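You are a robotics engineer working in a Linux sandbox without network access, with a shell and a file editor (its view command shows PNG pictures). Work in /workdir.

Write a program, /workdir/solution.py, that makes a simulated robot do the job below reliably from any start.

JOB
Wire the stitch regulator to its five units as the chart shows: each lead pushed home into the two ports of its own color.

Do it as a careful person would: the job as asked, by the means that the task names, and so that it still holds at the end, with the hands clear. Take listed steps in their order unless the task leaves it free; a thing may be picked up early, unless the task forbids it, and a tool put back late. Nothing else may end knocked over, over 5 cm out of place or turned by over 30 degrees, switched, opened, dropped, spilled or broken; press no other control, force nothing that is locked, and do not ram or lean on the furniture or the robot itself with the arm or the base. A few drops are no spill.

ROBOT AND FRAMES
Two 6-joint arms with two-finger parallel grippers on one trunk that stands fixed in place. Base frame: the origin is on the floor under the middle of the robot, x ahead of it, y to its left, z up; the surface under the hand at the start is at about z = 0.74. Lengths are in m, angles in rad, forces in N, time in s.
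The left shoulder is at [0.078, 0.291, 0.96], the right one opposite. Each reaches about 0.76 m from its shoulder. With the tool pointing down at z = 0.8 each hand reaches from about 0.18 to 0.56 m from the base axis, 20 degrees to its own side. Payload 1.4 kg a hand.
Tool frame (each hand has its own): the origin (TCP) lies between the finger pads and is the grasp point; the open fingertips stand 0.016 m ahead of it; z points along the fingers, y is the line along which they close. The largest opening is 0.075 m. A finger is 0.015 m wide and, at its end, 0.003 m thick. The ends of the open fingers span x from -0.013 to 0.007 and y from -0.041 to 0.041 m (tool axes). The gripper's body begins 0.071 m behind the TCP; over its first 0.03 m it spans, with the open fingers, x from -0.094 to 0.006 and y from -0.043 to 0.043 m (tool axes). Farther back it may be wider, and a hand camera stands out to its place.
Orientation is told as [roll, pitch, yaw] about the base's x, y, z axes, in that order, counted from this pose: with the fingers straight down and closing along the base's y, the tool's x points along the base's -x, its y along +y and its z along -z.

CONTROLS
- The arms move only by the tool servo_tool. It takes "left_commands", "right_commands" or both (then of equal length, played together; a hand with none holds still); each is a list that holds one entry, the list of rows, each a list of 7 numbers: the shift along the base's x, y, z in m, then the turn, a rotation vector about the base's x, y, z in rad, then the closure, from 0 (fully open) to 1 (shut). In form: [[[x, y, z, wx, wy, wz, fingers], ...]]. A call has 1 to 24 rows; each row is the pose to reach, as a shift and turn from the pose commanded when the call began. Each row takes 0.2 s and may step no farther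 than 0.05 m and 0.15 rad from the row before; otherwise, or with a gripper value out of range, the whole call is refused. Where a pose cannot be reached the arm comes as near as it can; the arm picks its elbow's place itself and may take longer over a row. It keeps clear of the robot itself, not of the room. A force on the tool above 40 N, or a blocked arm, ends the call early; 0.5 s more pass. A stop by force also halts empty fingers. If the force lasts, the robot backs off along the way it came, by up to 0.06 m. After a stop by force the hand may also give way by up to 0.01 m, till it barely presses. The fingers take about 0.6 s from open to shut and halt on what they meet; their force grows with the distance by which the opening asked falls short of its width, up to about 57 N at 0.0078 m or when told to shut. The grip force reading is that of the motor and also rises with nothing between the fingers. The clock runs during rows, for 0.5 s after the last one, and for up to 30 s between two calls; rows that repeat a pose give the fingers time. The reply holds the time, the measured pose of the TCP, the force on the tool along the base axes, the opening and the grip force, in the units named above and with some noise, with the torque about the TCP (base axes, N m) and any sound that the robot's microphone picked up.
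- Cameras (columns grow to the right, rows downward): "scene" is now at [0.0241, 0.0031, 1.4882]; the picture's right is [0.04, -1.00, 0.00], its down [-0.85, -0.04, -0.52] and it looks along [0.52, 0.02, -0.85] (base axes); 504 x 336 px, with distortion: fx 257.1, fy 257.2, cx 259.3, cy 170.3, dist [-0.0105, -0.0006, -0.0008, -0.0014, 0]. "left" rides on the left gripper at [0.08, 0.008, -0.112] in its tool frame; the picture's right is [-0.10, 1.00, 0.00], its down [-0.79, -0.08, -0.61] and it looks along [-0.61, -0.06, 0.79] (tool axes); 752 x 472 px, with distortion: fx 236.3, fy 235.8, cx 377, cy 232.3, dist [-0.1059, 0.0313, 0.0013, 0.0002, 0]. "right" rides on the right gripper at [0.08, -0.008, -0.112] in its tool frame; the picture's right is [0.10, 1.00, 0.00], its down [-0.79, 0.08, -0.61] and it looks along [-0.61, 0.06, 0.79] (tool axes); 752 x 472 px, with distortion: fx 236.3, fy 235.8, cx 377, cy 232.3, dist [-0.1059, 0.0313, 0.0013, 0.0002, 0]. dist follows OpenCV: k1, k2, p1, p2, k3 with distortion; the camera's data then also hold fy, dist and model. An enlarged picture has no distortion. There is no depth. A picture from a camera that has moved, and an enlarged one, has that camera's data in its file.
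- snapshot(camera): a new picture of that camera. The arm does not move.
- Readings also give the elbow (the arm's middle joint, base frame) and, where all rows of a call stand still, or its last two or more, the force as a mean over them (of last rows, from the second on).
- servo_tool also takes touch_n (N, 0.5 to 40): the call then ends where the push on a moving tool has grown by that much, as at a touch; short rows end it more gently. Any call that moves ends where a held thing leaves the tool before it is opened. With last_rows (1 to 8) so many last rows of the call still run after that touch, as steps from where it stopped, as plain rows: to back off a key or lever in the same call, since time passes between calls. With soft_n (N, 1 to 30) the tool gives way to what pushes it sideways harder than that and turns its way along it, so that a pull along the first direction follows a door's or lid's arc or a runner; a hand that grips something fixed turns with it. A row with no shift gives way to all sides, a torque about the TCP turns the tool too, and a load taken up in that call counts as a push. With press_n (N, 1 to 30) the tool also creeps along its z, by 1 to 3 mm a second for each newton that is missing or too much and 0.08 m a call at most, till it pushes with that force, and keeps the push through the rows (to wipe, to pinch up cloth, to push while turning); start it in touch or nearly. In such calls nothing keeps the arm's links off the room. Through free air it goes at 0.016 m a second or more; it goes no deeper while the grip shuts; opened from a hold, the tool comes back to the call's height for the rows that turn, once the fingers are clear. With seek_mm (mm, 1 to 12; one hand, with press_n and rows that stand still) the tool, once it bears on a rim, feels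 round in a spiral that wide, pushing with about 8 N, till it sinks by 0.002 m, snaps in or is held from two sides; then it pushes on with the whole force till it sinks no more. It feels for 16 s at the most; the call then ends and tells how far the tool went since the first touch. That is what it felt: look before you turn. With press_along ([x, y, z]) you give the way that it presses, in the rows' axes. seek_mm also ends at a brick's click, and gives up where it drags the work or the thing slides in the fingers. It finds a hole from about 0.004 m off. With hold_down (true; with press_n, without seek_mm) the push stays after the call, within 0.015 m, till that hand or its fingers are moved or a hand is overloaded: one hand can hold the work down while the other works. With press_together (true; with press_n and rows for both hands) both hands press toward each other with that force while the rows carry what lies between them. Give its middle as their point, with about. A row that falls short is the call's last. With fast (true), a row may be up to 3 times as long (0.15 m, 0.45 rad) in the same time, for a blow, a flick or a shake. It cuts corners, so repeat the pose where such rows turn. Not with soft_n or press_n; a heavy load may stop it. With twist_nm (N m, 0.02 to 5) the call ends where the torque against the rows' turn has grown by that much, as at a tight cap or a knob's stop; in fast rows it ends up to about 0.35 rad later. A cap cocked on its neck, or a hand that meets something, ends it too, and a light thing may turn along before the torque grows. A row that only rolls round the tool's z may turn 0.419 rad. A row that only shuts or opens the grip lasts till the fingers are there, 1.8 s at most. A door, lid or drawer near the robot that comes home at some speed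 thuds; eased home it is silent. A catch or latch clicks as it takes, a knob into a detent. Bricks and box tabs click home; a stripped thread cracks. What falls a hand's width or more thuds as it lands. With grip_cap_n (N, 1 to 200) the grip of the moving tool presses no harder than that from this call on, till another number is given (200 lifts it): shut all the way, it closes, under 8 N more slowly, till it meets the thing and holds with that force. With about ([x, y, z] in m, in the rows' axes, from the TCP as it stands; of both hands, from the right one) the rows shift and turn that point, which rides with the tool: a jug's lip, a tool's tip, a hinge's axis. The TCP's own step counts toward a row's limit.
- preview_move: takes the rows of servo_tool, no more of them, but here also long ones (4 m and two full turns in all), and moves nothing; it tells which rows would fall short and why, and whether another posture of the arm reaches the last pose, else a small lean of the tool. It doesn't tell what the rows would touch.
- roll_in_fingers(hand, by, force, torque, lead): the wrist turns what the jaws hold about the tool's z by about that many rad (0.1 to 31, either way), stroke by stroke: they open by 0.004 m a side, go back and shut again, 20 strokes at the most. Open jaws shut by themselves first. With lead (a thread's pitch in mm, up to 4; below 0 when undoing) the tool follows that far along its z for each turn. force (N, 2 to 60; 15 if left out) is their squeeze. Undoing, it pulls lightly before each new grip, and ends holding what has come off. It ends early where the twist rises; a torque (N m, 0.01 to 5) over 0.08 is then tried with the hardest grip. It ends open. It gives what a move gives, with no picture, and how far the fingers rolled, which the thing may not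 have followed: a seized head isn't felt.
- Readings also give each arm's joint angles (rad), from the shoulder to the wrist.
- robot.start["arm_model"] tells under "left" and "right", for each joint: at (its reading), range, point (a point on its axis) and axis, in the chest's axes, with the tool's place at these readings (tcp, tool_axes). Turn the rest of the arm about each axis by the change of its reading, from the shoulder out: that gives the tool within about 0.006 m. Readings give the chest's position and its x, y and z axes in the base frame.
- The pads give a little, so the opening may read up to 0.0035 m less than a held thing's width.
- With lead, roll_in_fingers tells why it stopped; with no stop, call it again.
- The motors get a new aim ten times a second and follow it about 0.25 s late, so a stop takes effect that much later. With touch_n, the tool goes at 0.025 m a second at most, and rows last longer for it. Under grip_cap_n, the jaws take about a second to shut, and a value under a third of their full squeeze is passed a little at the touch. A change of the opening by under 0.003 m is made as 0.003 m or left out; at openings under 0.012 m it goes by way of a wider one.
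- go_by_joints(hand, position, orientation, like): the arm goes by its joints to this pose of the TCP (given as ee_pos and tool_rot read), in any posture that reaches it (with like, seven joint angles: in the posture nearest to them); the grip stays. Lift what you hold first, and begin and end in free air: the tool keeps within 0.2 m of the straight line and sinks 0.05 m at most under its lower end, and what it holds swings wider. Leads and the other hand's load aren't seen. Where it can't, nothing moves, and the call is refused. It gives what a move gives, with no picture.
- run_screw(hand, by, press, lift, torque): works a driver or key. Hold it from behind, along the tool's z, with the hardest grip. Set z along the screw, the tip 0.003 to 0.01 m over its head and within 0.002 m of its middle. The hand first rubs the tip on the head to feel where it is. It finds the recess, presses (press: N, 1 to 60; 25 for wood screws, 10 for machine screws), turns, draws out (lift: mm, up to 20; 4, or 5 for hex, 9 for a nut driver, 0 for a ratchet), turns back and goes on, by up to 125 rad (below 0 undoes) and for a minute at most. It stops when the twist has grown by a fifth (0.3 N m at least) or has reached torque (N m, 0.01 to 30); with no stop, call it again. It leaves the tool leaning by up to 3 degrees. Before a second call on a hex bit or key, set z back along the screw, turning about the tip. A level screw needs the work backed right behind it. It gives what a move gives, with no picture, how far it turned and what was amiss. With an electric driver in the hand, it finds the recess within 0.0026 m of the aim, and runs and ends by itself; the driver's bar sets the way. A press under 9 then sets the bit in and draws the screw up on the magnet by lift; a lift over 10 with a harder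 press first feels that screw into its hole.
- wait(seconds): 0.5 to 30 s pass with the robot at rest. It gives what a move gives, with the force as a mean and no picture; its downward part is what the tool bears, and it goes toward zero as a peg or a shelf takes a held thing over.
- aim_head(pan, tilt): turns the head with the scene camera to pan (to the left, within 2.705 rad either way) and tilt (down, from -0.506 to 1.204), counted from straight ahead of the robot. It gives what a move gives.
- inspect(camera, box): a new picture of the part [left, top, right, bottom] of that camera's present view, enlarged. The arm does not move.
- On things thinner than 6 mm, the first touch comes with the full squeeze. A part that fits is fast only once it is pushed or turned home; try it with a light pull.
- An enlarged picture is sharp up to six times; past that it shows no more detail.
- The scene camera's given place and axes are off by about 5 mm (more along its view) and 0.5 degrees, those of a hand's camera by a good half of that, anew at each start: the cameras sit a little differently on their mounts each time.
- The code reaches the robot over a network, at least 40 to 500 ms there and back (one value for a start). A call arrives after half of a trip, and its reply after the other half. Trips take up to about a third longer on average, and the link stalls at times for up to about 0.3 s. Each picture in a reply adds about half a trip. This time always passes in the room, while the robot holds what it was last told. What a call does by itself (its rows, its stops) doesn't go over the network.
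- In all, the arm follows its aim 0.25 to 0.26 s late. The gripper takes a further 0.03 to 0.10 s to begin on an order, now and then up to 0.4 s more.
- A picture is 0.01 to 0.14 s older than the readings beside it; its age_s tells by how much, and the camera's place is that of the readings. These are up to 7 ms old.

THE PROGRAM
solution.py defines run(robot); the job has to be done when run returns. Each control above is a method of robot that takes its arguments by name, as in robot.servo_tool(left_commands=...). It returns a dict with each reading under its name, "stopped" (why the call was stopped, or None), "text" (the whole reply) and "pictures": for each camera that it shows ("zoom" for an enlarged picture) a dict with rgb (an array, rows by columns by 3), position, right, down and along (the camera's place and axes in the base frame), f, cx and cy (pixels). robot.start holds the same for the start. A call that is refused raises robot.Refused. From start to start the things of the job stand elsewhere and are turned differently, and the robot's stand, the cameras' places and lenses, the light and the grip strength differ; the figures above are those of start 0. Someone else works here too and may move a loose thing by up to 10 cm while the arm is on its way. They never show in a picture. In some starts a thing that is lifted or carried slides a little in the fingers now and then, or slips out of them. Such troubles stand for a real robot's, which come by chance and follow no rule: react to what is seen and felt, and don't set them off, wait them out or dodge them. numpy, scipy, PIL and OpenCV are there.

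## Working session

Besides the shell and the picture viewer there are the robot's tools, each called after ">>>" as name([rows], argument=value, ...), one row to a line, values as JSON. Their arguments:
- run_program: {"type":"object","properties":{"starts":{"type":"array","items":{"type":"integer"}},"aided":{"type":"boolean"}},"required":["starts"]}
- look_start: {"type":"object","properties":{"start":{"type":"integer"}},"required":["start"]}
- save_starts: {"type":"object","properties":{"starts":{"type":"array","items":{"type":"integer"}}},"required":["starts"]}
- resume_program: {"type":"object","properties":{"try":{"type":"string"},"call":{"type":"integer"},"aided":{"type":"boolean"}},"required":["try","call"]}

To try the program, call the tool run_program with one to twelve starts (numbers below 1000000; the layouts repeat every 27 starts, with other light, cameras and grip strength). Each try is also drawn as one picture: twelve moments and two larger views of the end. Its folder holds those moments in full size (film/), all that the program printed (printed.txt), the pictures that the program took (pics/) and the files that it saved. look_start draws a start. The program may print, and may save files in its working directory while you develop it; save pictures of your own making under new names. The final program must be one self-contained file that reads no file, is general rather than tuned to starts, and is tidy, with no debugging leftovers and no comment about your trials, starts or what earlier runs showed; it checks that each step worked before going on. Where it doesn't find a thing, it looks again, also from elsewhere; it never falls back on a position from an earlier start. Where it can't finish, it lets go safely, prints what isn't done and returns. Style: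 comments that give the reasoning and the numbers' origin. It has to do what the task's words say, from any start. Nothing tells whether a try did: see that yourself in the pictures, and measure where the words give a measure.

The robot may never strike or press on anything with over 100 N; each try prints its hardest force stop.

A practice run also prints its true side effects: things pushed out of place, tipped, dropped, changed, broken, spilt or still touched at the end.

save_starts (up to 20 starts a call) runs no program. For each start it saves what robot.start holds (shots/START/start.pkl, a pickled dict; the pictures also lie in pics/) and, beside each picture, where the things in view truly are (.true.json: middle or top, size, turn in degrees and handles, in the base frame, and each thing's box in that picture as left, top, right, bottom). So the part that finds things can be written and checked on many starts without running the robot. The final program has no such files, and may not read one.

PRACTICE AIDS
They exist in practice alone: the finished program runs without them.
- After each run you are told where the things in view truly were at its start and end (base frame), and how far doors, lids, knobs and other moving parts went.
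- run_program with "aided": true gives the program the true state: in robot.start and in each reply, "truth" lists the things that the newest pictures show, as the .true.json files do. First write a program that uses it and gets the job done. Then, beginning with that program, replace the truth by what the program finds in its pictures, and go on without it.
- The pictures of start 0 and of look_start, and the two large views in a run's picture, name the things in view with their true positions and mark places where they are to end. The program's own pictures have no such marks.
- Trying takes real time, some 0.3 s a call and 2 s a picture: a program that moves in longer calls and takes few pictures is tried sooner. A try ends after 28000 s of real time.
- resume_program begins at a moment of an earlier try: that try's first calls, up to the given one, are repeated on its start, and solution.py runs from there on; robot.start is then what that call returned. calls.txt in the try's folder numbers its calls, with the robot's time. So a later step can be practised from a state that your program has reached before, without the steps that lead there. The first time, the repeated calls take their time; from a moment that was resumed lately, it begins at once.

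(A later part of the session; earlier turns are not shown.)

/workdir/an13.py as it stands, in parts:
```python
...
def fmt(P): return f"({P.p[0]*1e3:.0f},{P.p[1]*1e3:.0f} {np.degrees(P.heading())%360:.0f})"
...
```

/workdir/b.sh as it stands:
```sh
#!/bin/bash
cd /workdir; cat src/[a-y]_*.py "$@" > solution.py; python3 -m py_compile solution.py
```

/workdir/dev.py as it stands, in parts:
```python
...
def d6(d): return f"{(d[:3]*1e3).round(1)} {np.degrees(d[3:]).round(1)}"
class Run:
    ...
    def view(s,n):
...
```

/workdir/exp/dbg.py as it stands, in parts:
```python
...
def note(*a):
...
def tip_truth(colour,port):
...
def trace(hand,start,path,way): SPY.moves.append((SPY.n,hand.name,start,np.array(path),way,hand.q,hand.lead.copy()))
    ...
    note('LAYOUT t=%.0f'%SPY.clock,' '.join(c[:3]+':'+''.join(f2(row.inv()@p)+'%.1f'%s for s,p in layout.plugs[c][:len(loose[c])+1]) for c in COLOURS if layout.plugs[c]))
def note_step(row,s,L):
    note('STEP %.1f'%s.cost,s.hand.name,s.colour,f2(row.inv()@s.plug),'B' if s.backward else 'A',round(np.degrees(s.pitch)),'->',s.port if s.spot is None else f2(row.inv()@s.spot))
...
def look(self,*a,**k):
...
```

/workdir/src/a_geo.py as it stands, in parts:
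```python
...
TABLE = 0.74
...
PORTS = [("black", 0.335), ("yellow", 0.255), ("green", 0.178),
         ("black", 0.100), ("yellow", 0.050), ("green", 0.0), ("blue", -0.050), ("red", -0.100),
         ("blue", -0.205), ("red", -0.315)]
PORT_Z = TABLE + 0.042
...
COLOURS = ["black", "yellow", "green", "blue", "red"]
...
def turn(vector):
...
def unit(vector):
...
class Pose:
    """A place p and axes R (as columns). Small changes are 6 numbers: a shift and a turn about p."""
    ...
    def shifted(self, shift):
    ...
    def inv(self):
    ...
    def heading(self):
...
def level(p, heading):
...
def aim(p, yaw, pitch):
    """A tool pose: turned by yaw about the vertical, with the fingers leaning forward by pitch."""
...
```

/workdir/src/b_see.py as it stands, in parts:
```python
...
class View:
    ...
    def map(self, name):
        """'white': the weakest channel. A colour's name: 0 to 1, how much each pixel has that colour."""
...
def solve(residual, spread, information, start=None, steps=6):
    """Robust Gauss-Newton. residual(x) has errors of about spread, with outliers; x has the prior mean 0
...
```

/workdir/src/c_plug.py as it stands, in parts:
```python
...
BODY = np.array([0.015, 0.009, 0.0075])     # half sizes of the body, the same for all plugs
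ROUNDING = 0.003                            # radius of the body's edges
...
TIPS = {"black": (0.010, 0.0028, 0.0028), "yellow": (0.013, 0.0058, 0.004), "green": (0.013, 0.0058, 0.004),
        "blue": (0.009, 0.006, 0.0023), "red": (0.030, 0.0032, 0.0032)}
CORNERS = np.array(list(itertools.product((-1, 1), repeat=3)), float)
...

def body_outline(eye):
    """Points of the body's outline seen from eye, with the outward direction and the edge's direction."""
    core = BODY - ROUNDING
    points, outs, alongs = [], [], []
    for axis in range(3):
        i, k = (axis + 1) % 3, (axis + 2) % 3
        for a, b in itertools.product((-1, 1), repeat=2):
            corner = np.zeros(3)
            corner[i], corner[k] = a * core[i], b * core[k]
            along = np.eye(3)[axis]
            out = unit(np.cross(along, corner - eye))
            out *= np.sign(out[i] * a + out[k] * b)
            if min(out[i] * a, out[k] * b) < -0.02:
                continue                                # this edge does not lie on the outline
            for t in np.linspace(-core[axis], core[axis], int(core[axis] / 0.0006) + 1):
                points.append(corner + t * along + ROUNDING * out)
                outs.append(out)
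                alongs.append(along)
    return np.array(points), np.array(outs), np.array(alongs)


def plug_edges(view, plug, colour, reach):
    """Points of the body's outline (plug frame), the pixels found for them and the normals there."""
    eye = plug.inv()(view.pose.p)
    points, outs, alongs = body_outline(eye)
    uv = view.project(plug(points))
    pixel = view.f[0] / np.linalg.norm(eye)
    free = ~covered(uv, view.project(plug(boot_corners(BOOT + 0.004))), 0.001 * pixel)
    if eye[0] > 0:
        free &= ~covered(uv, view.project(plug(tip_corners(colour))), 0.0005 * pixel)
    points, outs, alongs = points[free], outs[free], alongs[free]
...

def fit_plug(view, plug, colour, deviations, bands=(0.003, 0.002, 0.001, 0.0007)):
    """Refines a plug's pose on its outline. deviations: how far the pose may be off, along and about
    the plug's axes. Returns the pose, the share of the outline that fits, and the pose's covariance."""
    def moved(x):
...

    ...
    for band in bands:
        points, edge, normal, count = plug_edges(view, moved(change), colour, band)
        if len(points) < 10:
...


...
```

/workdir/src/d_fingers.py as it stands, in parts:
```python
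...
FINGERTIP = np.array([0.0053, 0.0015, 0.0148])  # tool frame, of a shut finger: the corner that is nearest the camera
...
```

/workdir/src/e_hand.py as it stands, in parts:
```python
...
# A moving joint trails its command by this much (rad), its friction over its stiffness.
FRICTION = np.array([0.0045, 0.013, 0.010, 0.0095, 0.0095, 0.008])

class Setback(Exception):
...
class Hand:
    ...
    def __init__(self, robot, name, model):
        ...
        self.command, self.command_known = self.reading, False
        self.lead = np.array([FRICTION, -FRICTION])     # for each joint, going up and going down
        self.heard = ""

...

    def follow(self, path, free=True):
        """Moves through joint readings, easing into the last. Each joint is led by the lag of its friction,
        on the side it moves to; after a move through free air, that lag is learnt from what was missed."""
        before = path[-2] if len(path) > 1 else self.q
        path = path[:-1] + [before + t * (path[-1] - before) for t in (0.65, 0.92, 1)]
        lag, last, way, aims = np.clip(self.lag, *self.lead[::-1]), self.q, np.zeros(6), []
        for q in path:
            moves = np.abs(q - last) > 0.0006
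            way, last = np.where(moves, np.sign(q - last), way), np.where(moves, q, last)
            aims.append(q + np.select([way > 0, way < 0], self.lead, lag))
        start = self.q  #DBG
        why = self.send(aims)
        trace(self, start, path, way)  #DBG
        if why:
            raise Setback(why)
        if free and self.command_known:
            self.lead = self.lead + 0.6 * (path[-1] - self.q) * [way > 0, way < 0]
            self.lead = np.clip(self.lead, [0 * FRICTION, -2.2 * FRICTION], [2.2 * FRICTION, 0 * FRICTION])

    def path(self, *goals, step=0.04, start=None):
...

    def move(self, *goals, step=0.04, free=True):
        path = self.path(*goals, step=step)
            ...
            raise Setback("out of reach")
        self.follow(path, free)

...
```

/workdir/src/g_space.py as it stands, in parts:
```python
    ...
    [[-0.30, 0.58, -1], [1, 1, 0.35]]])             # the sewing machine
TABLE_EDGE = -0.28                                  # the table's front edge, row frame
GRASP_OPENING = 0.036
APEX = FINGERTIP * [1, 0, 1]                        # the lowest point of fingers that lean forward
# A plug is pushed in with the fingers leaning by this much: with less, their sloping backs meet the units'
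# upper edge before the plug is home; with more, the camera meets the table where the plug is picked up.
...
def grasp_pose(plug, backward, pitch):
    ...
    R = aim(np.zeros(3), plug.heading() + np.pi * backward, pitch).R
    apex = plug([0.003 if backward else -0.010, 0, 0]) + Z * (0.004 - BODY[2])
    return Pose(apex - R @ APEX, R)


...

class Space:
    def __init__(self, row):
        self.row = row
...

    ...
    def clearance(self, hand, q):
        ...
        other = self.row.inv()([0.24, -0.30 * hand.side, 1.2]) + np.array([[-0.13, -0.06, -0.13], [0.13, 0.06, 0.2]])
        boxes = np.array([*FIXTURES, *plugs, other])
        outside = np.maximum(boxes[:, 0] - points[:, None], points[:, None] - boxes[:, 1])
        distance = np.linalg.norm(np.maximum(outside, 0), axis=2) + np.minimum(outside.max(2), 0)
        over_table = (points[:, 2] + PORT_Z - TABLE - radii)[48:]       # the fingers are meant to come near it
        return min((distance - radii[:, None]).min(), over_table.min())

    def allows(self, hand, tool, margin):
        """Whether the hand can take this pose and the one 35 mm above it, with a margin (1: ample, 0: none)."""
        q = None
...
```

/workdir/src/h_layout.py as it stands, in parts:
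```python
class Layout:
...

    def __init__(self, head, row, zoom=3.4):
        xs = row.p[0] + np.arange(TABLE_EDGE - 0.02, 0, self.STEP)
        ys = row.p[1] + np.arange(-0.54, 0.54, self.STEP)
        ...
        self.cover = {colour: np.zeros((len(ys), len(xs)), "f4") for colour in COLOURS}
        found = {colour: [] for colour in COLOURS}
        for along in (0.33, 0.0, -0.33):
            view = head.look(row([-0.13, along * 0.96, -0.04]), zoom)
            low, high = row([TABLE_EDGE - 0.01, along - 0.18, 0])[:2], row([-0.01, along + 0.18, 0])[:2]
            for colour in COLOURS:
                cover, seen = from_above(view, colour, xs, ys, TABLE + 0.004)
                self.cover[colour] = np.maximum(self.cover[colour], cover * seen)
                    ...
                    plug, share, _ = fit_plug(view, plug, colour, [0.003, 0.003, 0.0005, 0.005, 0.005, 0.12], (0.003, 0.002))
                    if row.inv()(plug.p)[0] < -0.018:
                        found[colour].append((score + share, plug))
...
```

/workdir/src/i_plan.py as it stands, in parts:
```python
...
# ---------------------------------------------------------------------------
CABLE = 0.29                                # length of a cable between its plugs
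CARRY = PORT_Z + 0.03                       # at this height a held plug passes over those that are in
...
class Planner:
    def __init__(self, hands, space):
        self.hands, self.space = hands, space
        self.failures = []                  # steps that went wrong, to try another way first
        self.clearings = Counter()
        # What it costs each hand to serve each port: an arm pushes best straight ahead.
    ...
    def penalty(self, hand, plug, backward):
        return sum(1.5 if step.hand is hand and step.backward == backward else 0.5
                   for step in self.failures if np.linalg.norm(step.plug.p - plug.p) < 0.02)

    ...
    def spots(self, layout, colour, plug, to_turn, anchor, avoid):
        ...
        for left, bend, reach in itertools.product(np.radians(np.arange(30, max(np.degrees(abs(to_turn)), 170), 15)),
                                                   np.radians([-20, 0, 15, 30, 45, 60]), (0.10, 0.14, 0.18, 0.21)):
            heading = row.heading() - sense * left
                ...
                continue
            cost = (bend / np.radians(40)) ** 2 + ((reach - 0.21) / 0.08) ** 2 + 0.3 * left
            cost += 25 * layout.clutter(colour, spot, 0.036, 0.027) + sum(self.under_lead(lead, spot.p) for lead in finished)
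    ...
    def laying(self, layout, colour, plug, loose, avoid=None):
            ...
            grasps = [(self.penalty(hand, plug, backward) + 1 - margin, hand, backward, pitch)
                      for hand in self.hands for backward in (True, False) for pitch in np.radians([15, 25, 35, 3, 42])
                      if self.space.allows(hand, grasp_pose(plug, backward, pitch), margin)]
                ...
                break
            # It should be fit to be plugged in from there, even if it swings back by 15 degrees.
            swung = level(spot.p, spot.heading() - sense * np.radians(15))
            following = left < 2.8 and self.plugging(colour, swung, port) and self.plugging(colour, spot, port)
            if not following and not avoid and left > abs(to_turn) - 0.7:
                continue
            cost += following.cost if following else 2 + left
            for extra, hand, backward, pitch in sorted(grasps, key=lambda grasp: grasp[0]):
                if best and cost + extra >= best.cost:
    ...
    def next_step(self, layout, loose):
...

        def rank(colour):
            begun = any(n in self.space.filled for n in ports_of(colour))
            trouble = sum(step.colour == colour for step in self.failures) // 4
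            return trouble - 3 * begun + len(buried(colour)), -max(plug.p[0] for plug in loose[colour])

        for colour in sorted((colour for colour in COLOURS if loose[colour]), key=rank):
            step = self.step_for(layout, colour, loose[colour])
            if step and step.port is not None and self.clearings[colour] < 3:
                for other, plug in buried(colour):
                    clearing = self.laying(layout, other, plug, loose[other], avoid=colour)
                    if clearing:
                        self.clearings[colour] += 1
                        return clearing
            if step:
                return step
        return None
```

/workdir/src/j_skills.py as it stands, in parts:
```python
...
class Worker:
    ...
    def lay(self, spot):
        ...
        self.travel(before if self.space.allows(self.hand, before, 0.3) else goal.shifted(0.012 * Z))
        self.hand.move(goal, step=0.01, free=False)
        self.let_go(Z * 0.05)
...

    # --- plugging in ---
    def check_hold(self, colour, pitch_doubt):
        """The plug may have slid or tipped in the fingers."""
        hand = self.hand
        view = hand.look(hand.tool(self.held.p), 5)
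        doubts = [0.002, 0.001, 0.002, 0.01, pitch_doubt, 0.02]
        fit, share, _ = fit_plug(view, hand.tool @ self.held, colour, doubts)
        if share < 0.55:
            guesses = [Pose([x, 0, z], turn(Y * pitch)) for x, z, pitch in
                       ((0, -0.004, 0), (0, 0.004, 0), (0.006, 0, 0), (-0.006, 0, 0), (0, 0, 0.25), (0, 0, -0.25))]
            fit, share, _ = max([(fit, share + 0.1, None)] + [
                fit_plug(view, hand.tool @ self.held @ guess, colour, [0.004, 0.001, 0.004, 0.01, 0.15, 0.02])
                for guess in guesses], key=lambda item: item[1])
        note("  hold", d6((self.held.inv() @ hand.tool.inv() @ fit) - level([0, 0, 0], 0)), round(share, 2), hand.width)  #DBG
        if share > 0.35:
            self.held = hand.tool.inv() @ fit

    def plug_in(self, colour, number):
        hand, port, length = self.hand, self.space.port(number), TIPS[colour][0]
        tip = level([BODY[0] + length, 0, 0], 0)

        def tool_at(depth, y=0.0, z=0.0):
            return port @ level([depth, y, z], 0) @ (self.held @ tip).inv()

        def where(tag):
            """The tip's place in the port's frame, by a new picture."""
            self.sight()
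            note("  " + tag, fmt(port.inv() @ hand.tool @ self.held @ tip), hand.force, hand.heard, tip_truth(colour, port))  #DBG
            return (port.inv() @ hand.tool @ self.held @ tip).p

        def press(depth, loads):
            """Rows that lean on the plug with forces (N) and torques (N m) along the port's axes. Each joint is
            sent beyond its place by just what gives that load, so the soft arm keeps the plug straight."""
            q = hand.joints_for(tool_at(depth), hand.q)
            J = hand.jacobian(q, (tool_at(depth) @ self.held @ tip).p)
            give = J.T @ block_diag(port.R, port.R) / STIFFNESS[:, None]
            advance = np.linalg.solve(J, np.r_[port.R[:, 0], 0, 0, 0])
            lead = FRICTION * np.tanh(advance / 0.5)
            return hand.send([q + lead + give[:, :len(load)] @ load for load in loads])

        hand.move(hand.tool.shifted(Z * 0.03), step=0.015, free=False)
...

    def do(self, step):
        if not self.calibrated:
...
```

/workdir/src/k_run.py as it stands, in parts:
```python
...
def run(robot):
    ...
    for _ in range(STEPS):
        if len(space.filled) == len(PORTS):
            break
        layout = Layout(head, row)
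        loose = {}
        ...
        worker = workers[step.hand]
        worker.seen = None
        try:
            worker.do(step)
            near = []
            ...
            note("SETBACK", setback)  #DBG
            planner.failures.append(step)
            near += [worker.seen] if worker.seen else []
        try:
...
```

```bash
cd /workdir && cat > an16.py <<'E'
exec(open('/workdir/dev.py').read())
import sys
for d in (1,-1):
  for j in range(6):
    e=[]
    for r in sys.argv[1:]:
        M=Run(r).moves
        for a,b in zip(M,M[1:]):
            if a[1]!=b[1] or a[4][j]!=d or b[4][j]!=d or b[0]-a[0]>3: continue
            if np.abs(b[3][-1]-b[2]).max()>0.15 or abs(b[5][j]-b[2][j])<0.002: continue
            lag=[m[3][-1][j]-m[5][j]+m[6][(1-d)//2,j] for m in (a,b)]; e.append(lag)
    e=np.array(e)*1e3
    if len(e)>4: print(d,j,len(e),'lag',e[:,1].mean().round(1),'sd',e[:,1].std().round(1),'sd diff',(e[:,1]-e[:,0]).std().round(1),'sd half',(e[:,1]-0.5*e[:,0]).std().round(1))
E
python3 an16.py 020_start0 020_start1 020_start3 020_start4
```

```text
1 0 23 lag 3.9 sd 1.8 sd diff 2.9 sd half 2.1
1 1 93 lag 14.3 sd 3.9 sd diff 4.6 sd half 3.9
1 2 63 lag 6.9 sd 4.9 sd diff 6.7 sd half 5.3
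1 3 9 lag 6.7 sd 4.9 sd diff 7.6 sd half 5.6
1 4 17 lag 9.0 sd 2.7 sd diff 2.4 sd half 2.3
1 5 19 lag 6.4 sd 2.5 sd diff 3.4 sd half 2.8
-1 0 28 lag -4.6 sd 2.4 sd diff 2.4 sd half 2.2
-1 2 16 lag -13.0 sd 4.1 sd diff 4.6 sd half 4.2
-1 3 77 lag -11.0 sd 5.6 sd diff 6.9 sd half 5.8
-1 4 22 lag -6.7 sd 4.5 sd diff 4.5 sd half 4.4
-1 5 32 lag -6.0 sd 3.5 sd diff 3.8 sd half 3.4
```

```bash
cd /workdir && cat > exp/e5.py <<'E'
def run(robot):
    h=Hand(robot,'left',robot.start['arm_model']['left']); o=Hand(robot,'right',robot.start['arm_model']['right'])
    o.send(o.path(park_pose(o))); h.send(h.path(aim([0.36,0.15,0.85],0,0)))
    shown=0
    for yaw,pitch,z in ((0,15,0.77),(0,15,0.85),(0,35,0.77),(-40,15,0.77),(30,15,0.77)):
        out=[]
        for y in (-0.08,0.0,0.08,0.16,0.24,0.32):
            lo,hi=0.14,0.38; why=''
            for _ in range(5):
                x=(lo+hi)/2; g=aim([x,y,z],np.radians(yaw),np.radians(pitch))
                t=robot.preview_move(left_commands=[[[*map(float,g-h.command),0]]])['text']
                if shown<2: print(t[:300]); shown+=1
                if 'body' in t or 'short' in t and 'no row' not in t.lower(): lo=x; why='B' if 'body' in t else 'o'
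                else: hi=x
            c=aim([hi,y,z],np.radians(yaw),np.radians(pitch))([0.08,0,-0.112])
            out.append(f"{hi:.3f}{why} cam({c[0]:.3f},{c[1]:.2f})")
        print(yaw,pitch,z,*out)
E
sed -i 's/^        trace(self, start, path, way)  #DBG/        trace(self, start, path, way)  #DBG/' src/e_hand.py; ./b.sh exp/e5.py
```

```text
(no output)
```

>>> run_program(starts=[1], aided=true)

```text
start 1: the program ran to its end; ended at 11 s after 152 calls; force stops 0; side effects: none; picture: runs/021_start1/film.png
truly, at the start (base frame, m): black lead middle [0.478, 0.405, 0.743]; black plug middle [0.427, 0.458, 0.747], turned 79.0 degrees; black plug middle [0.411, 0.375, 0.747], turned 79.0 degrees; yellow lead middle [0.469, 0.252, 0.743]; yellow plug middle [0.383, 0.304, 0.747], turned 112.0 degrees; yellow plug middle [0.414, 0.226, 0.747], turned 112.0 degrees; green lead middle [0.386, 0.155, 0.743]; green plug middle [0.276, 0.133, 0.747], turned 127.0 degrees; green plug middle [0.326, 0.066, 0.747], turned 127.0 degrees; blue lead middle [0.479, -0.029, 0.743]; blue plug middle [0.407, 0.015, 0.747], turned 121.0 degrees; blue plug middle [0.451, -0.056, 0.747], turned 121.0 degrees; red lead middle [0.493, -0.217, 0.744]; red plug middle [0.439, -0.21, 0.747], turned 96.0 degrees; red plug middle [0.448, -0.294, 0.747], turned 96.0 degrees
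truly, at the end (base frame, m): black lead middle [0.478, 0.405, 0.743]; black plug middle [0.427, 0.458, 0.747], turned 79.0 degrees; black plug middle [0.411, 0.375, 0.747], turned 79.0 degrees; yellow lead middle [0.469, 0.252, 0.743]; yellow plug middle [0.383, 0.304, 0.747], turned 112.0 degrees; yellow plug middle [0.414, 0.226, 0.747], turned 112.0 degrees; green lead middle [0.386, 0.155, 0.743]; green plug middle [0.276, 0.133, 0.747], turned 127.0 degrees; green plug middle [0.326, 0.066, 0.747], turned 127.0 degrees; blue lead middle [0.479, -0.029, 0.743]; blue plug middle [0.407, 0.015, 0.747], turned 121.0 degrees; blue plug middle [0.451, -0.056, 0.747], turned 121.0 degrees; red lead middle [0.493, -0.217, 0.744]; red plug middle [0.439, -0.21, 0.747], turned 96.0 degrees; red plug middle [0.448, -0.294, 0.747], turned 96.0 degrees; wiring chart middle [0.742, 0.01, 0.873], turned -89.0 degrees
left hand would fall short: row 1 (row 1: the arm would meet the robot's body; short by 0.028 m and 0.017 rad; no clear posture reaches the last pose from here; it does with the tool turned by [-0.175, 0.192, -0.052] rad about the base axes)
every row is in reach
0 15 0.77 0.290B cam(0.184,-0.08) 0.290B cam(0.184,0.00) 0.290B cam(0.184,0.08) 0.290B cam(0.184,0.16) 0.290B cam(0.184,0.24) 0.290B cam(0.184,0.32)
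0 15 0.85 0.177B cam(0.071,-0.08) 0.177B cam(0.071,0.00) 0.177B cam(0.071,0.08) 0.177B cam(0.071,0.16) 0.237B cam(0.131,0.24) 0.260B cam(0.154,0.32)
0 35 0.77 0.328B cam(0.198,-0.08) 0.320B cam(0.190,0.00) 0.320B cam(0.190,0.08) 0.320B cam(0.190,0.16) 0.320B cam(0.190,0.24) 0.320B cam(0.190,0.32)
-40 15 0.77 0.268B cam(0.186,-0.01) 0.260B cam(0.179,0.07) 0.260B cam(0.179,0.15) 0.260B cam(0.179,0.23) 0.260B cam(0.179,0.31) 0.268B cam(0.186,0.39)
30 15 0.77 0.283B cam(0.190,-0.13) 0.283B cam(0.190,-0.05) 0.283B cam(0.190,0.03) 0.275B cam(0.183,0.11) 0.275B cam(0.183,0.19) 0.283B cam(0.190,0.27)
```

```bash
cd /workdir && python3 - <<'E'
def sub(p,*pairs):
    s=open(p).read()
    for a,b in pairs:
        assert a in s,(p,a[:60]); s=s.replace(a,b)
    open(p,'w').write(s)
sub('src/e_hand.py',
("[0.0045, 0.013, 0.010, 0.0095, 0.0095, 0.008]","[0.004, 0.0145, 0.0085, 0.0095, 0.0075, 0.007]"),
("        self.lead = np.array([FRICTION, -FRICTION])     # for each joint, going up and going down\n",""),
('''    def follow(self, path, free=True):
        """Moves through joint readings, easing into the last. Each joint is led by the lag of its friction,
        on the side it moves to; after a move through free air, that lag is learnt from what was missed."""''','''    def follow(self, path):
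        """Moves through joint readings, easing into the last. Each joint is led by the lag of its friction,
        on the side it moves to."""'''),
('''        lag, last, way, aims = np.clip(self.lag, *self.lead[::-1]), self.q, np.zeros(6), []
''','''        lag, last, aims = np.clip(self.lag, -FRICTION, FRICTION), self.q, []
'''),
('''            way, last = np.where(moves, np.sign(q - last), way), np.where(moves, q, last)
            aims.append(q + np.select([way > 0, way < 0], self.lead, lag))
        start = self.q  #DBG
        why = self.send(aims)
        trace(self, start, path, way)  #DBG
''','''            lag, last = np.where(moves, np.sign(q - last) * FRICTION, lag), np.where(moves, q, last)
            aims.append(q + lag)
        why = self.send(aims)
'''),
('''        if free and self.command_known:
            self.lead = self.lead + 0.6 * (path[-1] - self.q) * [way > 0, way < 0]
            self.lead = np.clip(self.lead, [0 * FRICTION, -2.2 * FRICTION], [2.2 * FRICTION, 0 * FRICTION])
''',''),
("step=0.04, free=True):","step=0.04):"),("self.follow(path, free)","self.follow(path)"))
s=open('src/c_plug.py').read()
i=s.index('def body_outline'); k=s.index('def plug_edges')
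s=s[:i]+'''def body_outline(eye):
    """Points of the body's outline seen from eye, half a millimetre apart, with the outward direction and
    the outline's direction. The body is a core box with a ball rolled round it."""
    core = BODY - ROUNDING
    points, outs, alongs = [], [], []
    for signs in CORNERS:
        corner = signs * core
        ray = unit(corner - eye)
        across = unit(np.cross(ray, Y if abs(ray[1]) < 0.7 else X))
        for angle in np.arange(0, 2 * np.pi, 0.0005 / ROUNDING):
            out = np.cos(angle) * across + np.sin(angle) * np.cross(ray, across)
            if (out * signs).min() > 0.05:
                points.append(corner + (ROUNDING - 0.0001) * out)       # the corners are cut a little flat
                outs.append(out)
                alongs.append(np.cross(ray, out))
        for axis in np.flatnonzero(signs > 0):
            along = np.eye(3)[axis]
            out = unit(np.cross(along, ray))
            out *= np.sign(out @ signs)
            if (out * signs).min() > -0.02:
                length = 2 * core[axis]
                for t in np.linspace(0, length, int(length * np.linalg.norm(np.cross(along, ray)) / 0.0005) + 2):
                    points.append(corner - t * along + ROUNDING * out)
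                    outs.append(out)
                    alongs.append(along)
    return np.array(points), np.array(outs), np.array(alongs)


'''+s[k:]
open('src/c_plug.py','w').write(s)
sub('src/c_plug.py',
("def plug_edges(view, plug, colour, reach):","def plug_edges(view, plug, colour, reach, hidden):"),
("    if eye[0] > 0:\n","    if hidden:\n        free &= ~hidden(points, plug(points))\n    if eye[0] > 0:\n"),
("bands=(0.003, 0.002, 0.001, 0.0007)):","bands=(0.003, 0.002, 0.001, 0.0007), hidden=None):"),
("the plug's axes. Returns","the plug's axes. hidden tells which points to leave out. Returns"),
("plug_edges(view, moved(change), colour, band)","plug_edges(view, moved(change), colour, band, hidden)"))
E
cat > an17.py <<'E'
exec(open('/workdir/dev.py').read())
import sys,re
for r in sys.argv[1:]:
    R=Run(r)
    for l in R.notes:
        w=l.replace('[',' ').replace(']',' ').split()
        if len(w)<2: continue
        if w[1]=='STEP': c=w[4]; side=1 if w[3]=='left' else -1; first=True
        if w[1]=='width': held=Pose(np.array(w[4:7],float)/1e3,Rotation.from_euler('xyz',np.array(w[7:10],float),degrees=True).as_matrix())
        if w[1]=='hold':
            v=R.view(int(w[0])); P=v.tool@held
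            def hidden(pts,world):
                t=v.tool.inv()(world); return (np.abs(t[:,1])>0.0072)&(t[:,0]<FINGERTIP[0]+0.001)
            if first:
                f,share,cov=fit_plug(v,P,c,[0.002,0.001,0.002,0.01,0.035,0.005],hidden=hidden); held=v.tool.inv()@f
            else: f,share,cov=fit_plug(v,P,c,[0.0002,0.001,0.002,0.002,0.002,0.002],hidden=lambda p,w:hidden(p,w)|(p[:,0]>0))
            print(r,w[0],c,first,d6(P.inv()@f-level([0,0,0],0)),round(share,2),len(fit_plug.last[0]),(np.sqrt(np.diag(cov))*1e3).round(2),'old',*w[2:8]); first=False
        if 'snap' in l: print('     ',l)
E
python3 an17.py 020_start1 020_start3 020_start4
```

```text
020_start1 76 blue True [-1.2  0.2  1.3] [-0.1  0.9 -0. ] 1.0 62 [0.55 0.07 0.25 5.02 6.02 4.49] old -0.5 0.3 1. -0.3 0.9 0.4
020_start1 80 blue False [-0.   0.1  0. ] [ 0.  0. -0.] 1.0 32 [0.19 0.04 0.11 1.93 2.   1.98] old -0.1 0. 0.1 -0.2 -0.6 0.6
      91   push 20 [10.8  0.6 -0.4] [-0.1 -0.3  0.7] [-3.9  0.1  3.6] snap true [12.  5.  0.] -90.0 89
020_start3 83 yellow True [ 0.7 -0.2  1.2] [ 0.1 -0.1 -0.1] 1.0 52 [0.82 0.1  0.35 5.07 8.73 4.6 ] old 4.4 -0.9 -0.3 -0.2 -1.9 -1.1
020_start3 87 yellow False [-0.1  0.  -0.3] [ 0.  0. -0.] 1.0 24 [0.2  0.06 0.11 1.94 2.   1.99] old 1.5 0.1 0.3 -0.5 -0.4 0.4
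      100   push 25 [19.1 -0.5 -0.4] [-0.3 -0.9  0.1] [-1.7 -0.4 -0.7] snap true [23.  7.  1.] -90.0 88
020_start3 135 yellow True [-0.6 -0.4  1.6] [-0.5 -0.6  0.1] 1.0 52 [0.84 0.1  0.28 5.04 7.61 4.72] old 0.2 -0.7 1.3 -0.7 -0.9 -1.1
020_start3 139 yellow False [-0.   0.1 -0.1] [-0.  0.  0.] 1.0 23 [0.2  0.06 0.09 1.95 2.   1.99] old -0.7 -0.1 0.2 0.6 0.2 -0.5
      148   push 14 [14.  -1.6  0.1] [-0.5 -0.3 -0.5] [-5.6 -0.2  2.6] snap true [24.  6.  0.] -88.0 89
020_start3 169 green True [-0.9 -0.1  0.7] [ 0.6 -0.1 -0.1] 1.0 74 [0.4  0.07 0.19 4.9  5.24 4.51] old -0.9 -0.2 0.7 0.7 0. -0.6
020_start3 174 green False [-0.2 -0.  -0.2] [ 0. -0. -0.] 0.93 43 [0.19 0.04 0.12 1.92 2.   1.98] old -2.8 0.2 1.8 0.3 -0.9 -0.9
      187   push 14 [11.9 -0.3  1.6] [ 0.4  0.3 -0.6] [-9.1  0.9  2.9] snap true [23.  7.  0.] -90.0 89
020_start4 44 yellow True [ 0.  -0.3  0.1] [-0.2  0.4  0.1] 1.0 61 [0.54 0.06 0.23 5.04 5.89 4.63] old 0.5 -0.2 -0.1 -0.2 0.3 0.7
020_start4 48 yellow False [-0.2  0.1 -0.2] [-0.  0.  0.] 1.0 35 [0.19 0.04 0.11 1.94 2.   1.98] old -2.5 0. 1.2 0.1 -1.2 -0.9
      63   push 14 [12.1 -0.5  1.1] [ 0.1  0.  -0.4] [-6.2 -1.2  0.6] snap true [10.  1.  0.] -89.0 89
020_start4 110 yellow True [ 1.3 -0.1 -0.4] [-0.3 -0.4  0.1] 1.0 53 [0.79 0.07 0.34 5.04 8.39 4.61] old 3.3 -0.2 -1.3 -0.3 -1.3 0.7
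020_start4 114 yellow False [-0.1  0.  -0.2] [-0.  0.  0.] 1.0 24 [0.19 0.05 0.11 1.94 2.   1.98] old 3.1 -0.1 -0.1 0.2 -0.5 -0.2
      125   push 20 [18.5  0.  -0.1] [-0.3 -0.8 -0.1] [-5.5  0.3 -2. ] snap true [9. 1. 0.] -90.0 89
020_start4 176 green True [-0.7 -0.3 -0.7] [-0.3  0.7  0.1] 1.0 82 [0.33 0.05 0.14 4.62 3.97 4.42] old -1. -0.1 -0.5 -0.1 0.9 0.9
020_start4 180 green False [-0.3  0.2 -0. ] [-0.  0.  0.] 1.0 53 [0.18 0.04 0.1  1.94 2.   1.98] old -1.9 0.3 1. -0.2 -1.2 0.
      193   push 14 [12.1  0.5  1.1] [ 0.1 -0.1  0. ] [-6.2  1.2  2.3] snap true [10.  1.  0.] -91.0 89
```

```bash
cd /workdir && cat > sub.py <<'E'
def sub(p,*pairs):
    s=open(p).read()
    for a,b in pairs:
        assert s.count(a)>=1,(p,a[:70]); s=s.replace(a,b)
    open(p,'w').write(s)
def between(p,a,b,new):
    s=open(p).read(); i=s.index(a); k=s.index(b,i) if b else len(s); open(p,'w').write(s[:i]+new+s[k:])
E
python3 - <<'E'
from sub import *
sub('src/g_space.py',
('''TABLE_EDGE = -0.28 ''','''# The robot's own pedestal and shoulders, base frame, with the margin that its controller keeps.
OWN_BODY = np.array([[[-1, -1, 0], [0.160, 1, 0.885]], [[-1, -1, 0], [0.125, 1, 1.0]]])
TABLE_EDGE = -0.28 '''),
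('''APEX = FINGERTIP * [1, 0, 1]                        # the lowest point of fingers that lean forward
''','''FINGER_ENDS = np.array([[0.0053, 0, 0.0148], [-0.006, 0, 0.0166]])     # the two corners of a finger's end
'''),
('''    apex = plug([0.003 if backward else -0.010, 0, 0]) + Z * (0.004 - BODY[2])
    return Pose(apex - R @ APEX, R)''','''    ends = FINGER_ENDS @ R.T
    corner = plug([0.004 if backward else -0.010, 0, 0]) + Z * (0.004 - BODY[2] + ends[0, 2] - ends[:, 2].min())
    return Pose(corner - ends[0], R)'''),
('''class Space:
''','''def gap(points, radii, boxes):
    """The least distance between balls and boxes."""
    outside = np.maximum(boxes[:, 0] - points[:, None], points[:, None] - boxes[:, 1])
    return (np.linalg.norm(np.maximum(outside, 0), axis=2) + np.minimum(outside.max(2), 0) - radii[:, None]).min()


class Space:
'''))
between('src/g_space.py','        boxes = np.array([*FIXTURES','    def allows','''        over_table = (points[:, 2] + PORT_Z - TABLE - radii)[48:]       # the fingers are meant to come near it
        return min(gap(points, radii, np.array([*FIXTURES, *plugs, other])), over_table.min(),
                   gap(hand.chain(q)[0](HAND_BALLS[48:, :3]), HAND_BALLS[48:, 3], OWN_BODY))

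''')
sub('src/h_layout.py',
("def __init__(self, head, row, zoom=3.4):\n","def __init__(self, head, space, zoom=3.4):\n        row = space.row\n"),
("row([TABLE_EDGE - 0.01, along - 0.18, 0])","row([TABLE_EDGE, along - 0.18, 0])"),
("        found = {colour","        self.seated = {}\n        found = {colour"),
('''            for colour in COLOURS:
                cover, seen''','''            for number in space.filled:
                if abs(PORTS[number][1] - along) < 0.165:
                    self.seated[number] = fit_plug(view, space.home(number), PORTS[number][0],
                                                   [0.004, 0.001, 0.0002, 0.002, 0.002, 0.002],
                                                   hidden=lambda points, _: points[:, 0] > 0.005)[:2]
            for colour in COLOURS:
                cover, seen'''),
("if row.inv()(plug.p)[0] < -0.018:","if row.inv()(plug.p)[0] < -0.018 and score + share > 1.1:"))
sub('src/i_plan.py',
("CABLE = 0.29 ","CABLE = 0.31 "),
('''        self.failures = []                  # steps that went wrong, to try another way first
''','''        self.tried = []                     # the steps so far: a plug that still lies as it did asks for another way
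        self.failures = Counter()           # by colour
        self.current = None                 # the colour in work
'''),
('''                   for step in self.failures if np.linalg.norm(step.plug.p - plug.p) < 0.02)''',
'''                   for step in self.tried if np.linalg.norm((step.plug - plug) * [1, 1, 1, 0, 0, 0.1]) < 0.022)'''),
("(0.10, 0.14, 0.18, 0.21)","(0.10, 0.14, 0.18, 0.22)"),
("cost = (bend / np.radians(40)) ** 2 + ((reach - 0.21) / 0.08) ** 2 + 0.3 * left","cost = (bend / np.radians(55)) ** 2 + ((reach - 0.22) / 0.11) ** 2 + 0.4 * left"),
("np.radians([15, 25, 35, 3, 42])","np.radians([15, 3, 25, -12, 35, 42, -25])"),
('''            # It should be fit to be plugged in from there, even if it swings back by 15 degrees.
            swung = level(spot.p, spot.heading() - sense * np.radians(15))
            following = left < 2.8 and self.plugging(colour, swung, port) and self.plugging(colour, spot, port)
            if not following and not avoid and left > abs(to_turn) - 0.7:
                continue
            cost += following.cost if following else 2 + left
''','''            # It should be fit to be plugged in from there, though the cable swings it back by up to 33 degrees.
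            following = [left + swing < 3 and self.plugging(colour, level(spot.p, spot.heading() - sense * swing), port)
                         for swing in np.radians([5, 20, 33])]
            if not any(following) and not avoid and left > abs(to_turn) - 0.9:
                continue
            cost += np.mean([step.cost if step else 2.5 + left for step in following])
'''))
between('src/i_plan.py','        def rank(colour):',None,'''        def rank(colour):
            begun = any(n in self.space.filled for n in ports_of(colour))
            return (self.failures[colour] // 3 - 3 * begun - 3 * (colour == self.current) + len(buried(colour)),
                    -max(plug.p[0] for plug in loose[colour]))

        for colour in sorted((colour for colour in COLOURS if loose[colour]), key=rank):
            step = self.step_for(layout, colour, loose[colour])
            if not step:
                continue
            self.current = colour
            for other, plug in buried(colour) if self.clearings[colour] < 3 else []:
                clearing = self.laying(layout, other, plug, loose[other], avoid=colour)
                if clearing:
                    self.clearings[colour] += 1
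                    return clearing
            return step
        return None
''')
between('src/j_skills.py','    # --- plugging in ---','    def do(self','''    # --- plugging in ---
    def fit_held(self, colour, doubts, front=True, guess=level([0, 0, 0], 0), view=None):
        """The held plug's pose in the tool's frame as the camera sees it, and the share of its outline that fits."""
        hand = self.hand
        view = view or hand.look(hand.tool(self.held.p), 5)

        def hidden(points, places):
            x, y, _ = hand.tool.inv()(places).T         # the pads sink in and hide a little of the sides
            return (np.abs(y) > BODY[1] - 0.0018) & (x < FINGERTIP[0] + 0.001) | (not front) & (points[:, 0] > 0)

        fit, share, _ = fit_plug(view, hand.tool @ self.held @ guess, colour, doubts, hidden=hidden)
        return hand.tool.inv() @ fit, share

    def measure_hold(self, colour):
        """Over the table, where its outline is plain: how the plug sits, as it may have slid or tipped."""
        view = self.hand.look(self.hand.tool(self.held.p), 5)
        held, share = self.fit_held(colour, [0.002, 0.001, 0.002, 0.01, 0.035, 0.005], view=view)
        if share < 0.75:
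            guesses = [Pose([x, 0, z], turn(Y * pitch)) for x, z, pitch in
                       ((0, 0, 0), (0, -0.005, 0), (0, 0.005, 0), (0.008, 0, 0), (0, -0.002, 0.25), (0, 0.002, -0.25))]
            held, share = max([(held, share + 0.1)] + [
                self.fit_held(colour, [0.006, 0.001, 0.004, 0.01, 0.2, 0.005], guess=guess, view=view)
                for guess in guesses], key=lambda item: item[1])
        note("  hold", d6(self.held.inv() @ held - level([0, 0, 0], 0)), round(share, 2), self.hand.width)  #DBG
        if share > 0.4:
            self.held = held

    def has_slid(self, colour):
        """Before the port, whose plate has the plug's own colour, only the plug's rear can be told."""
        held, share = self.fit_held(colour, [0.0002, 0.001, 0.003, 0.002, 0.002, 0.002], front=False)
        note("  slid?", d6(self.held.inv() @ held - level([0, 0, 0], 0)), round(share, 2), self.hand.width)  #DBG
        return np.linalg.norm(held.p - self.held.p) > 0.0007 if share > 0.5 else colour != "black"

    def tool_at(self, depth, height=0.0):
        """The tool's pose that has the held plug's tip at this depth in the port."""
        return self.port @ level([depth, 0, height], 0) @ (self.held @ self.tip).inv()

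    def tip_place(self, tag=""):
        """The tip's place in the port's frame, by a new picture."""
        self.sight()
        place = self.port.inv() @ self.hand.tool @ self.held @ self.tip
        note("  " + tag, fmt(place), self.hand.force, self.hand.heard, tip_truth(self.colour, self.port))  #DBG
        return place.p

    def press(self, depth, loads):
        """Rows that lean on the plug with forces (N) and torques (N m) along the port's axes. Each joint is
        sent beyond its place by just what gives that load, so the soft arm keeps the plug straight."""
        hand, port = self.hand, self.port
        q = hand.joints_for(self.tool_at(depth), hand.q)
        J = hand.jacobian(q, port([depth, 0, 0]))
        give = J.T @ block_diag(port.R, port.R) / STIFFNESS[:, None]
        lead = FRICTION * np.tanh(np.linalg.solve(J, np.r_[port.R[:, 0], 0, 0, 0]) / 0.5)
        return hand.send([q + lead + give[:, :len(load)] @ load for load in loads])

    def enter(self):
        """From just before the port, brings the tip into its mouth. The arm lands within a millimetre or so,
        and the mouth takes a little less. A tip that bears on the rim is slid toward the middle under a light
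        push, and then to and fro across it. Returns the depth reached, or None."""
        self.hand.move(self.tool_at(-0.013), step=0.008)
        self.tip_place("at 13")
        self.hand.move(self.tool_at(-0.004), step=0.005)
        self.tip_place("at 4")
        self.hand.move(self.tool_at(0.003), step=0.002)
        place = self.tip_place("in")
        for attempt in range(5):
            way = -place[1:] / max(np.linalg.norm(place[1:]), 0.001)
            if attempt < 2:
                feel = [[2.5, *way * force * (1.5 + attempt)] for force in (0.5, 1, 1, 1)]
            else:
                feel = [[3, 3 * np.sin(t * np.pi / 4), (-1) ** attempt * (1.2 - t / 7.5)] for t in range(19)]
            self.press(0.001, [[1.5, 0, 0]] + feel + [[5, 0, 0], [9, 0, 0], [9, 0, 0], [4, 0, 0]])
            place = self.tip_place(f"feel {attempt}")
            if place[0] > 0.0035:
                return place[0]
        return None

    def push_home(self, depth):
        """Short pushes that grow till the plug snaps in; a long one would count as a blocked arm. A slight
        rocking at the top of each keeps the plug from jamming. Returns whether it snapped."""
        length = TIPS[self.colour][0]
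        for force in (15, 20, 25, 25, 29, 29):
            ramp = [[f, 0, 0] for f in np.linspace(3, force, int(force / 4.5) + 2)]
            rocking = [[force, 0, 0, 0, 0.25 * a, 0.25 * b] for a, b in ((1, 0), (0, 1), (-1, 0), (0, -1), (1, 0))]
            why = self.press(min(depth + 0.006, length), ramp[1:] + rocking + ramp[-2::-1])
            snapped = "snap" in self.hand.heard or "click" in self.hand.heard
            depth = self.tip_place(f"push {force}")[0]
            if snapped and not why:
                return True
        return False

    def plug_in(self, colour, number):
        hand = self.hand
        self.colour, self.port = colour, self.space.port(number)
        self.tip = level([BODY[0] + TIPS[colour][0], 0, 0], 0)
        lifted = hand.tool.shifted(Z * 0.035)
        for attempt in range(4):
            if attempt:
                hand.move(self.tool_at(-0.028, 0.004), step=0.01)
                self.travel(lifted)
            else:
                hand.move(lifted, step=0.015)
            self.measure_hold(colour)
            home = hand.joints_for(self.tool_at(TIPS[colour][0]))
            if hand.room(home) < 0.03 or self.space.clearance(hand, home) < -0.002:
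                raise Setback("the plug sits badly in the fingers")
            self.travel(self.tool_at(-0.028, 0.008))
            self.sight()
            depth = None if self.has_slid(colour) and attempt < 3 else self.enter()
            if depth:
                break
        else:
            raise Setback("the tip did not find the port")
        snapped = self.push_home(depth)
        self.space.filled.add(number)
        hand.send([hand.q + 0.3 * hand.lag, hand.q])
        self.let_go(Z * 0.045 - self.port.R[:, 0] * 0.015)
        note("  released", snapped, tip_truth(colour, self.port))  #DBG

''')
s=open('src/j_skills.py').read().replace(', free=False','');open('src/j_skills.py','w').write(s)
sub('src/k_run.py',("Layout(head, row)","Layout(head, space)"),
("            planner.failures.append(step)\n","            planner.failures[step.colour] += 1\n"),
("        worker.seen = None\n","        worker.seen = None\n        planner.tried.append(step)\n"),
("""        if len(space.filled) == len(PORTS):
            break
""",""))
sub('exp/dbg.py',("def note_step(","""    if layout.seated: note('SEATED',' '.join(f"{n}:{(row.inv()(p.p)[0]+BODY[0])*1e3:.1f}/{s:.1f}" for n,(p,s) in sorted(layout.seated.items())))
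def note_step("""))
E
python3 an13.py | grep -E "none|steps"; ./b.sh exp/dbg.py
```

```text
  none {}
  steps 21
  none {}
  steps 20
  none {}
  steps 20
  none {}
  steps 21
  none {}
  steps 20
  none {}
  steps 20
  none {}
  steps 20
```

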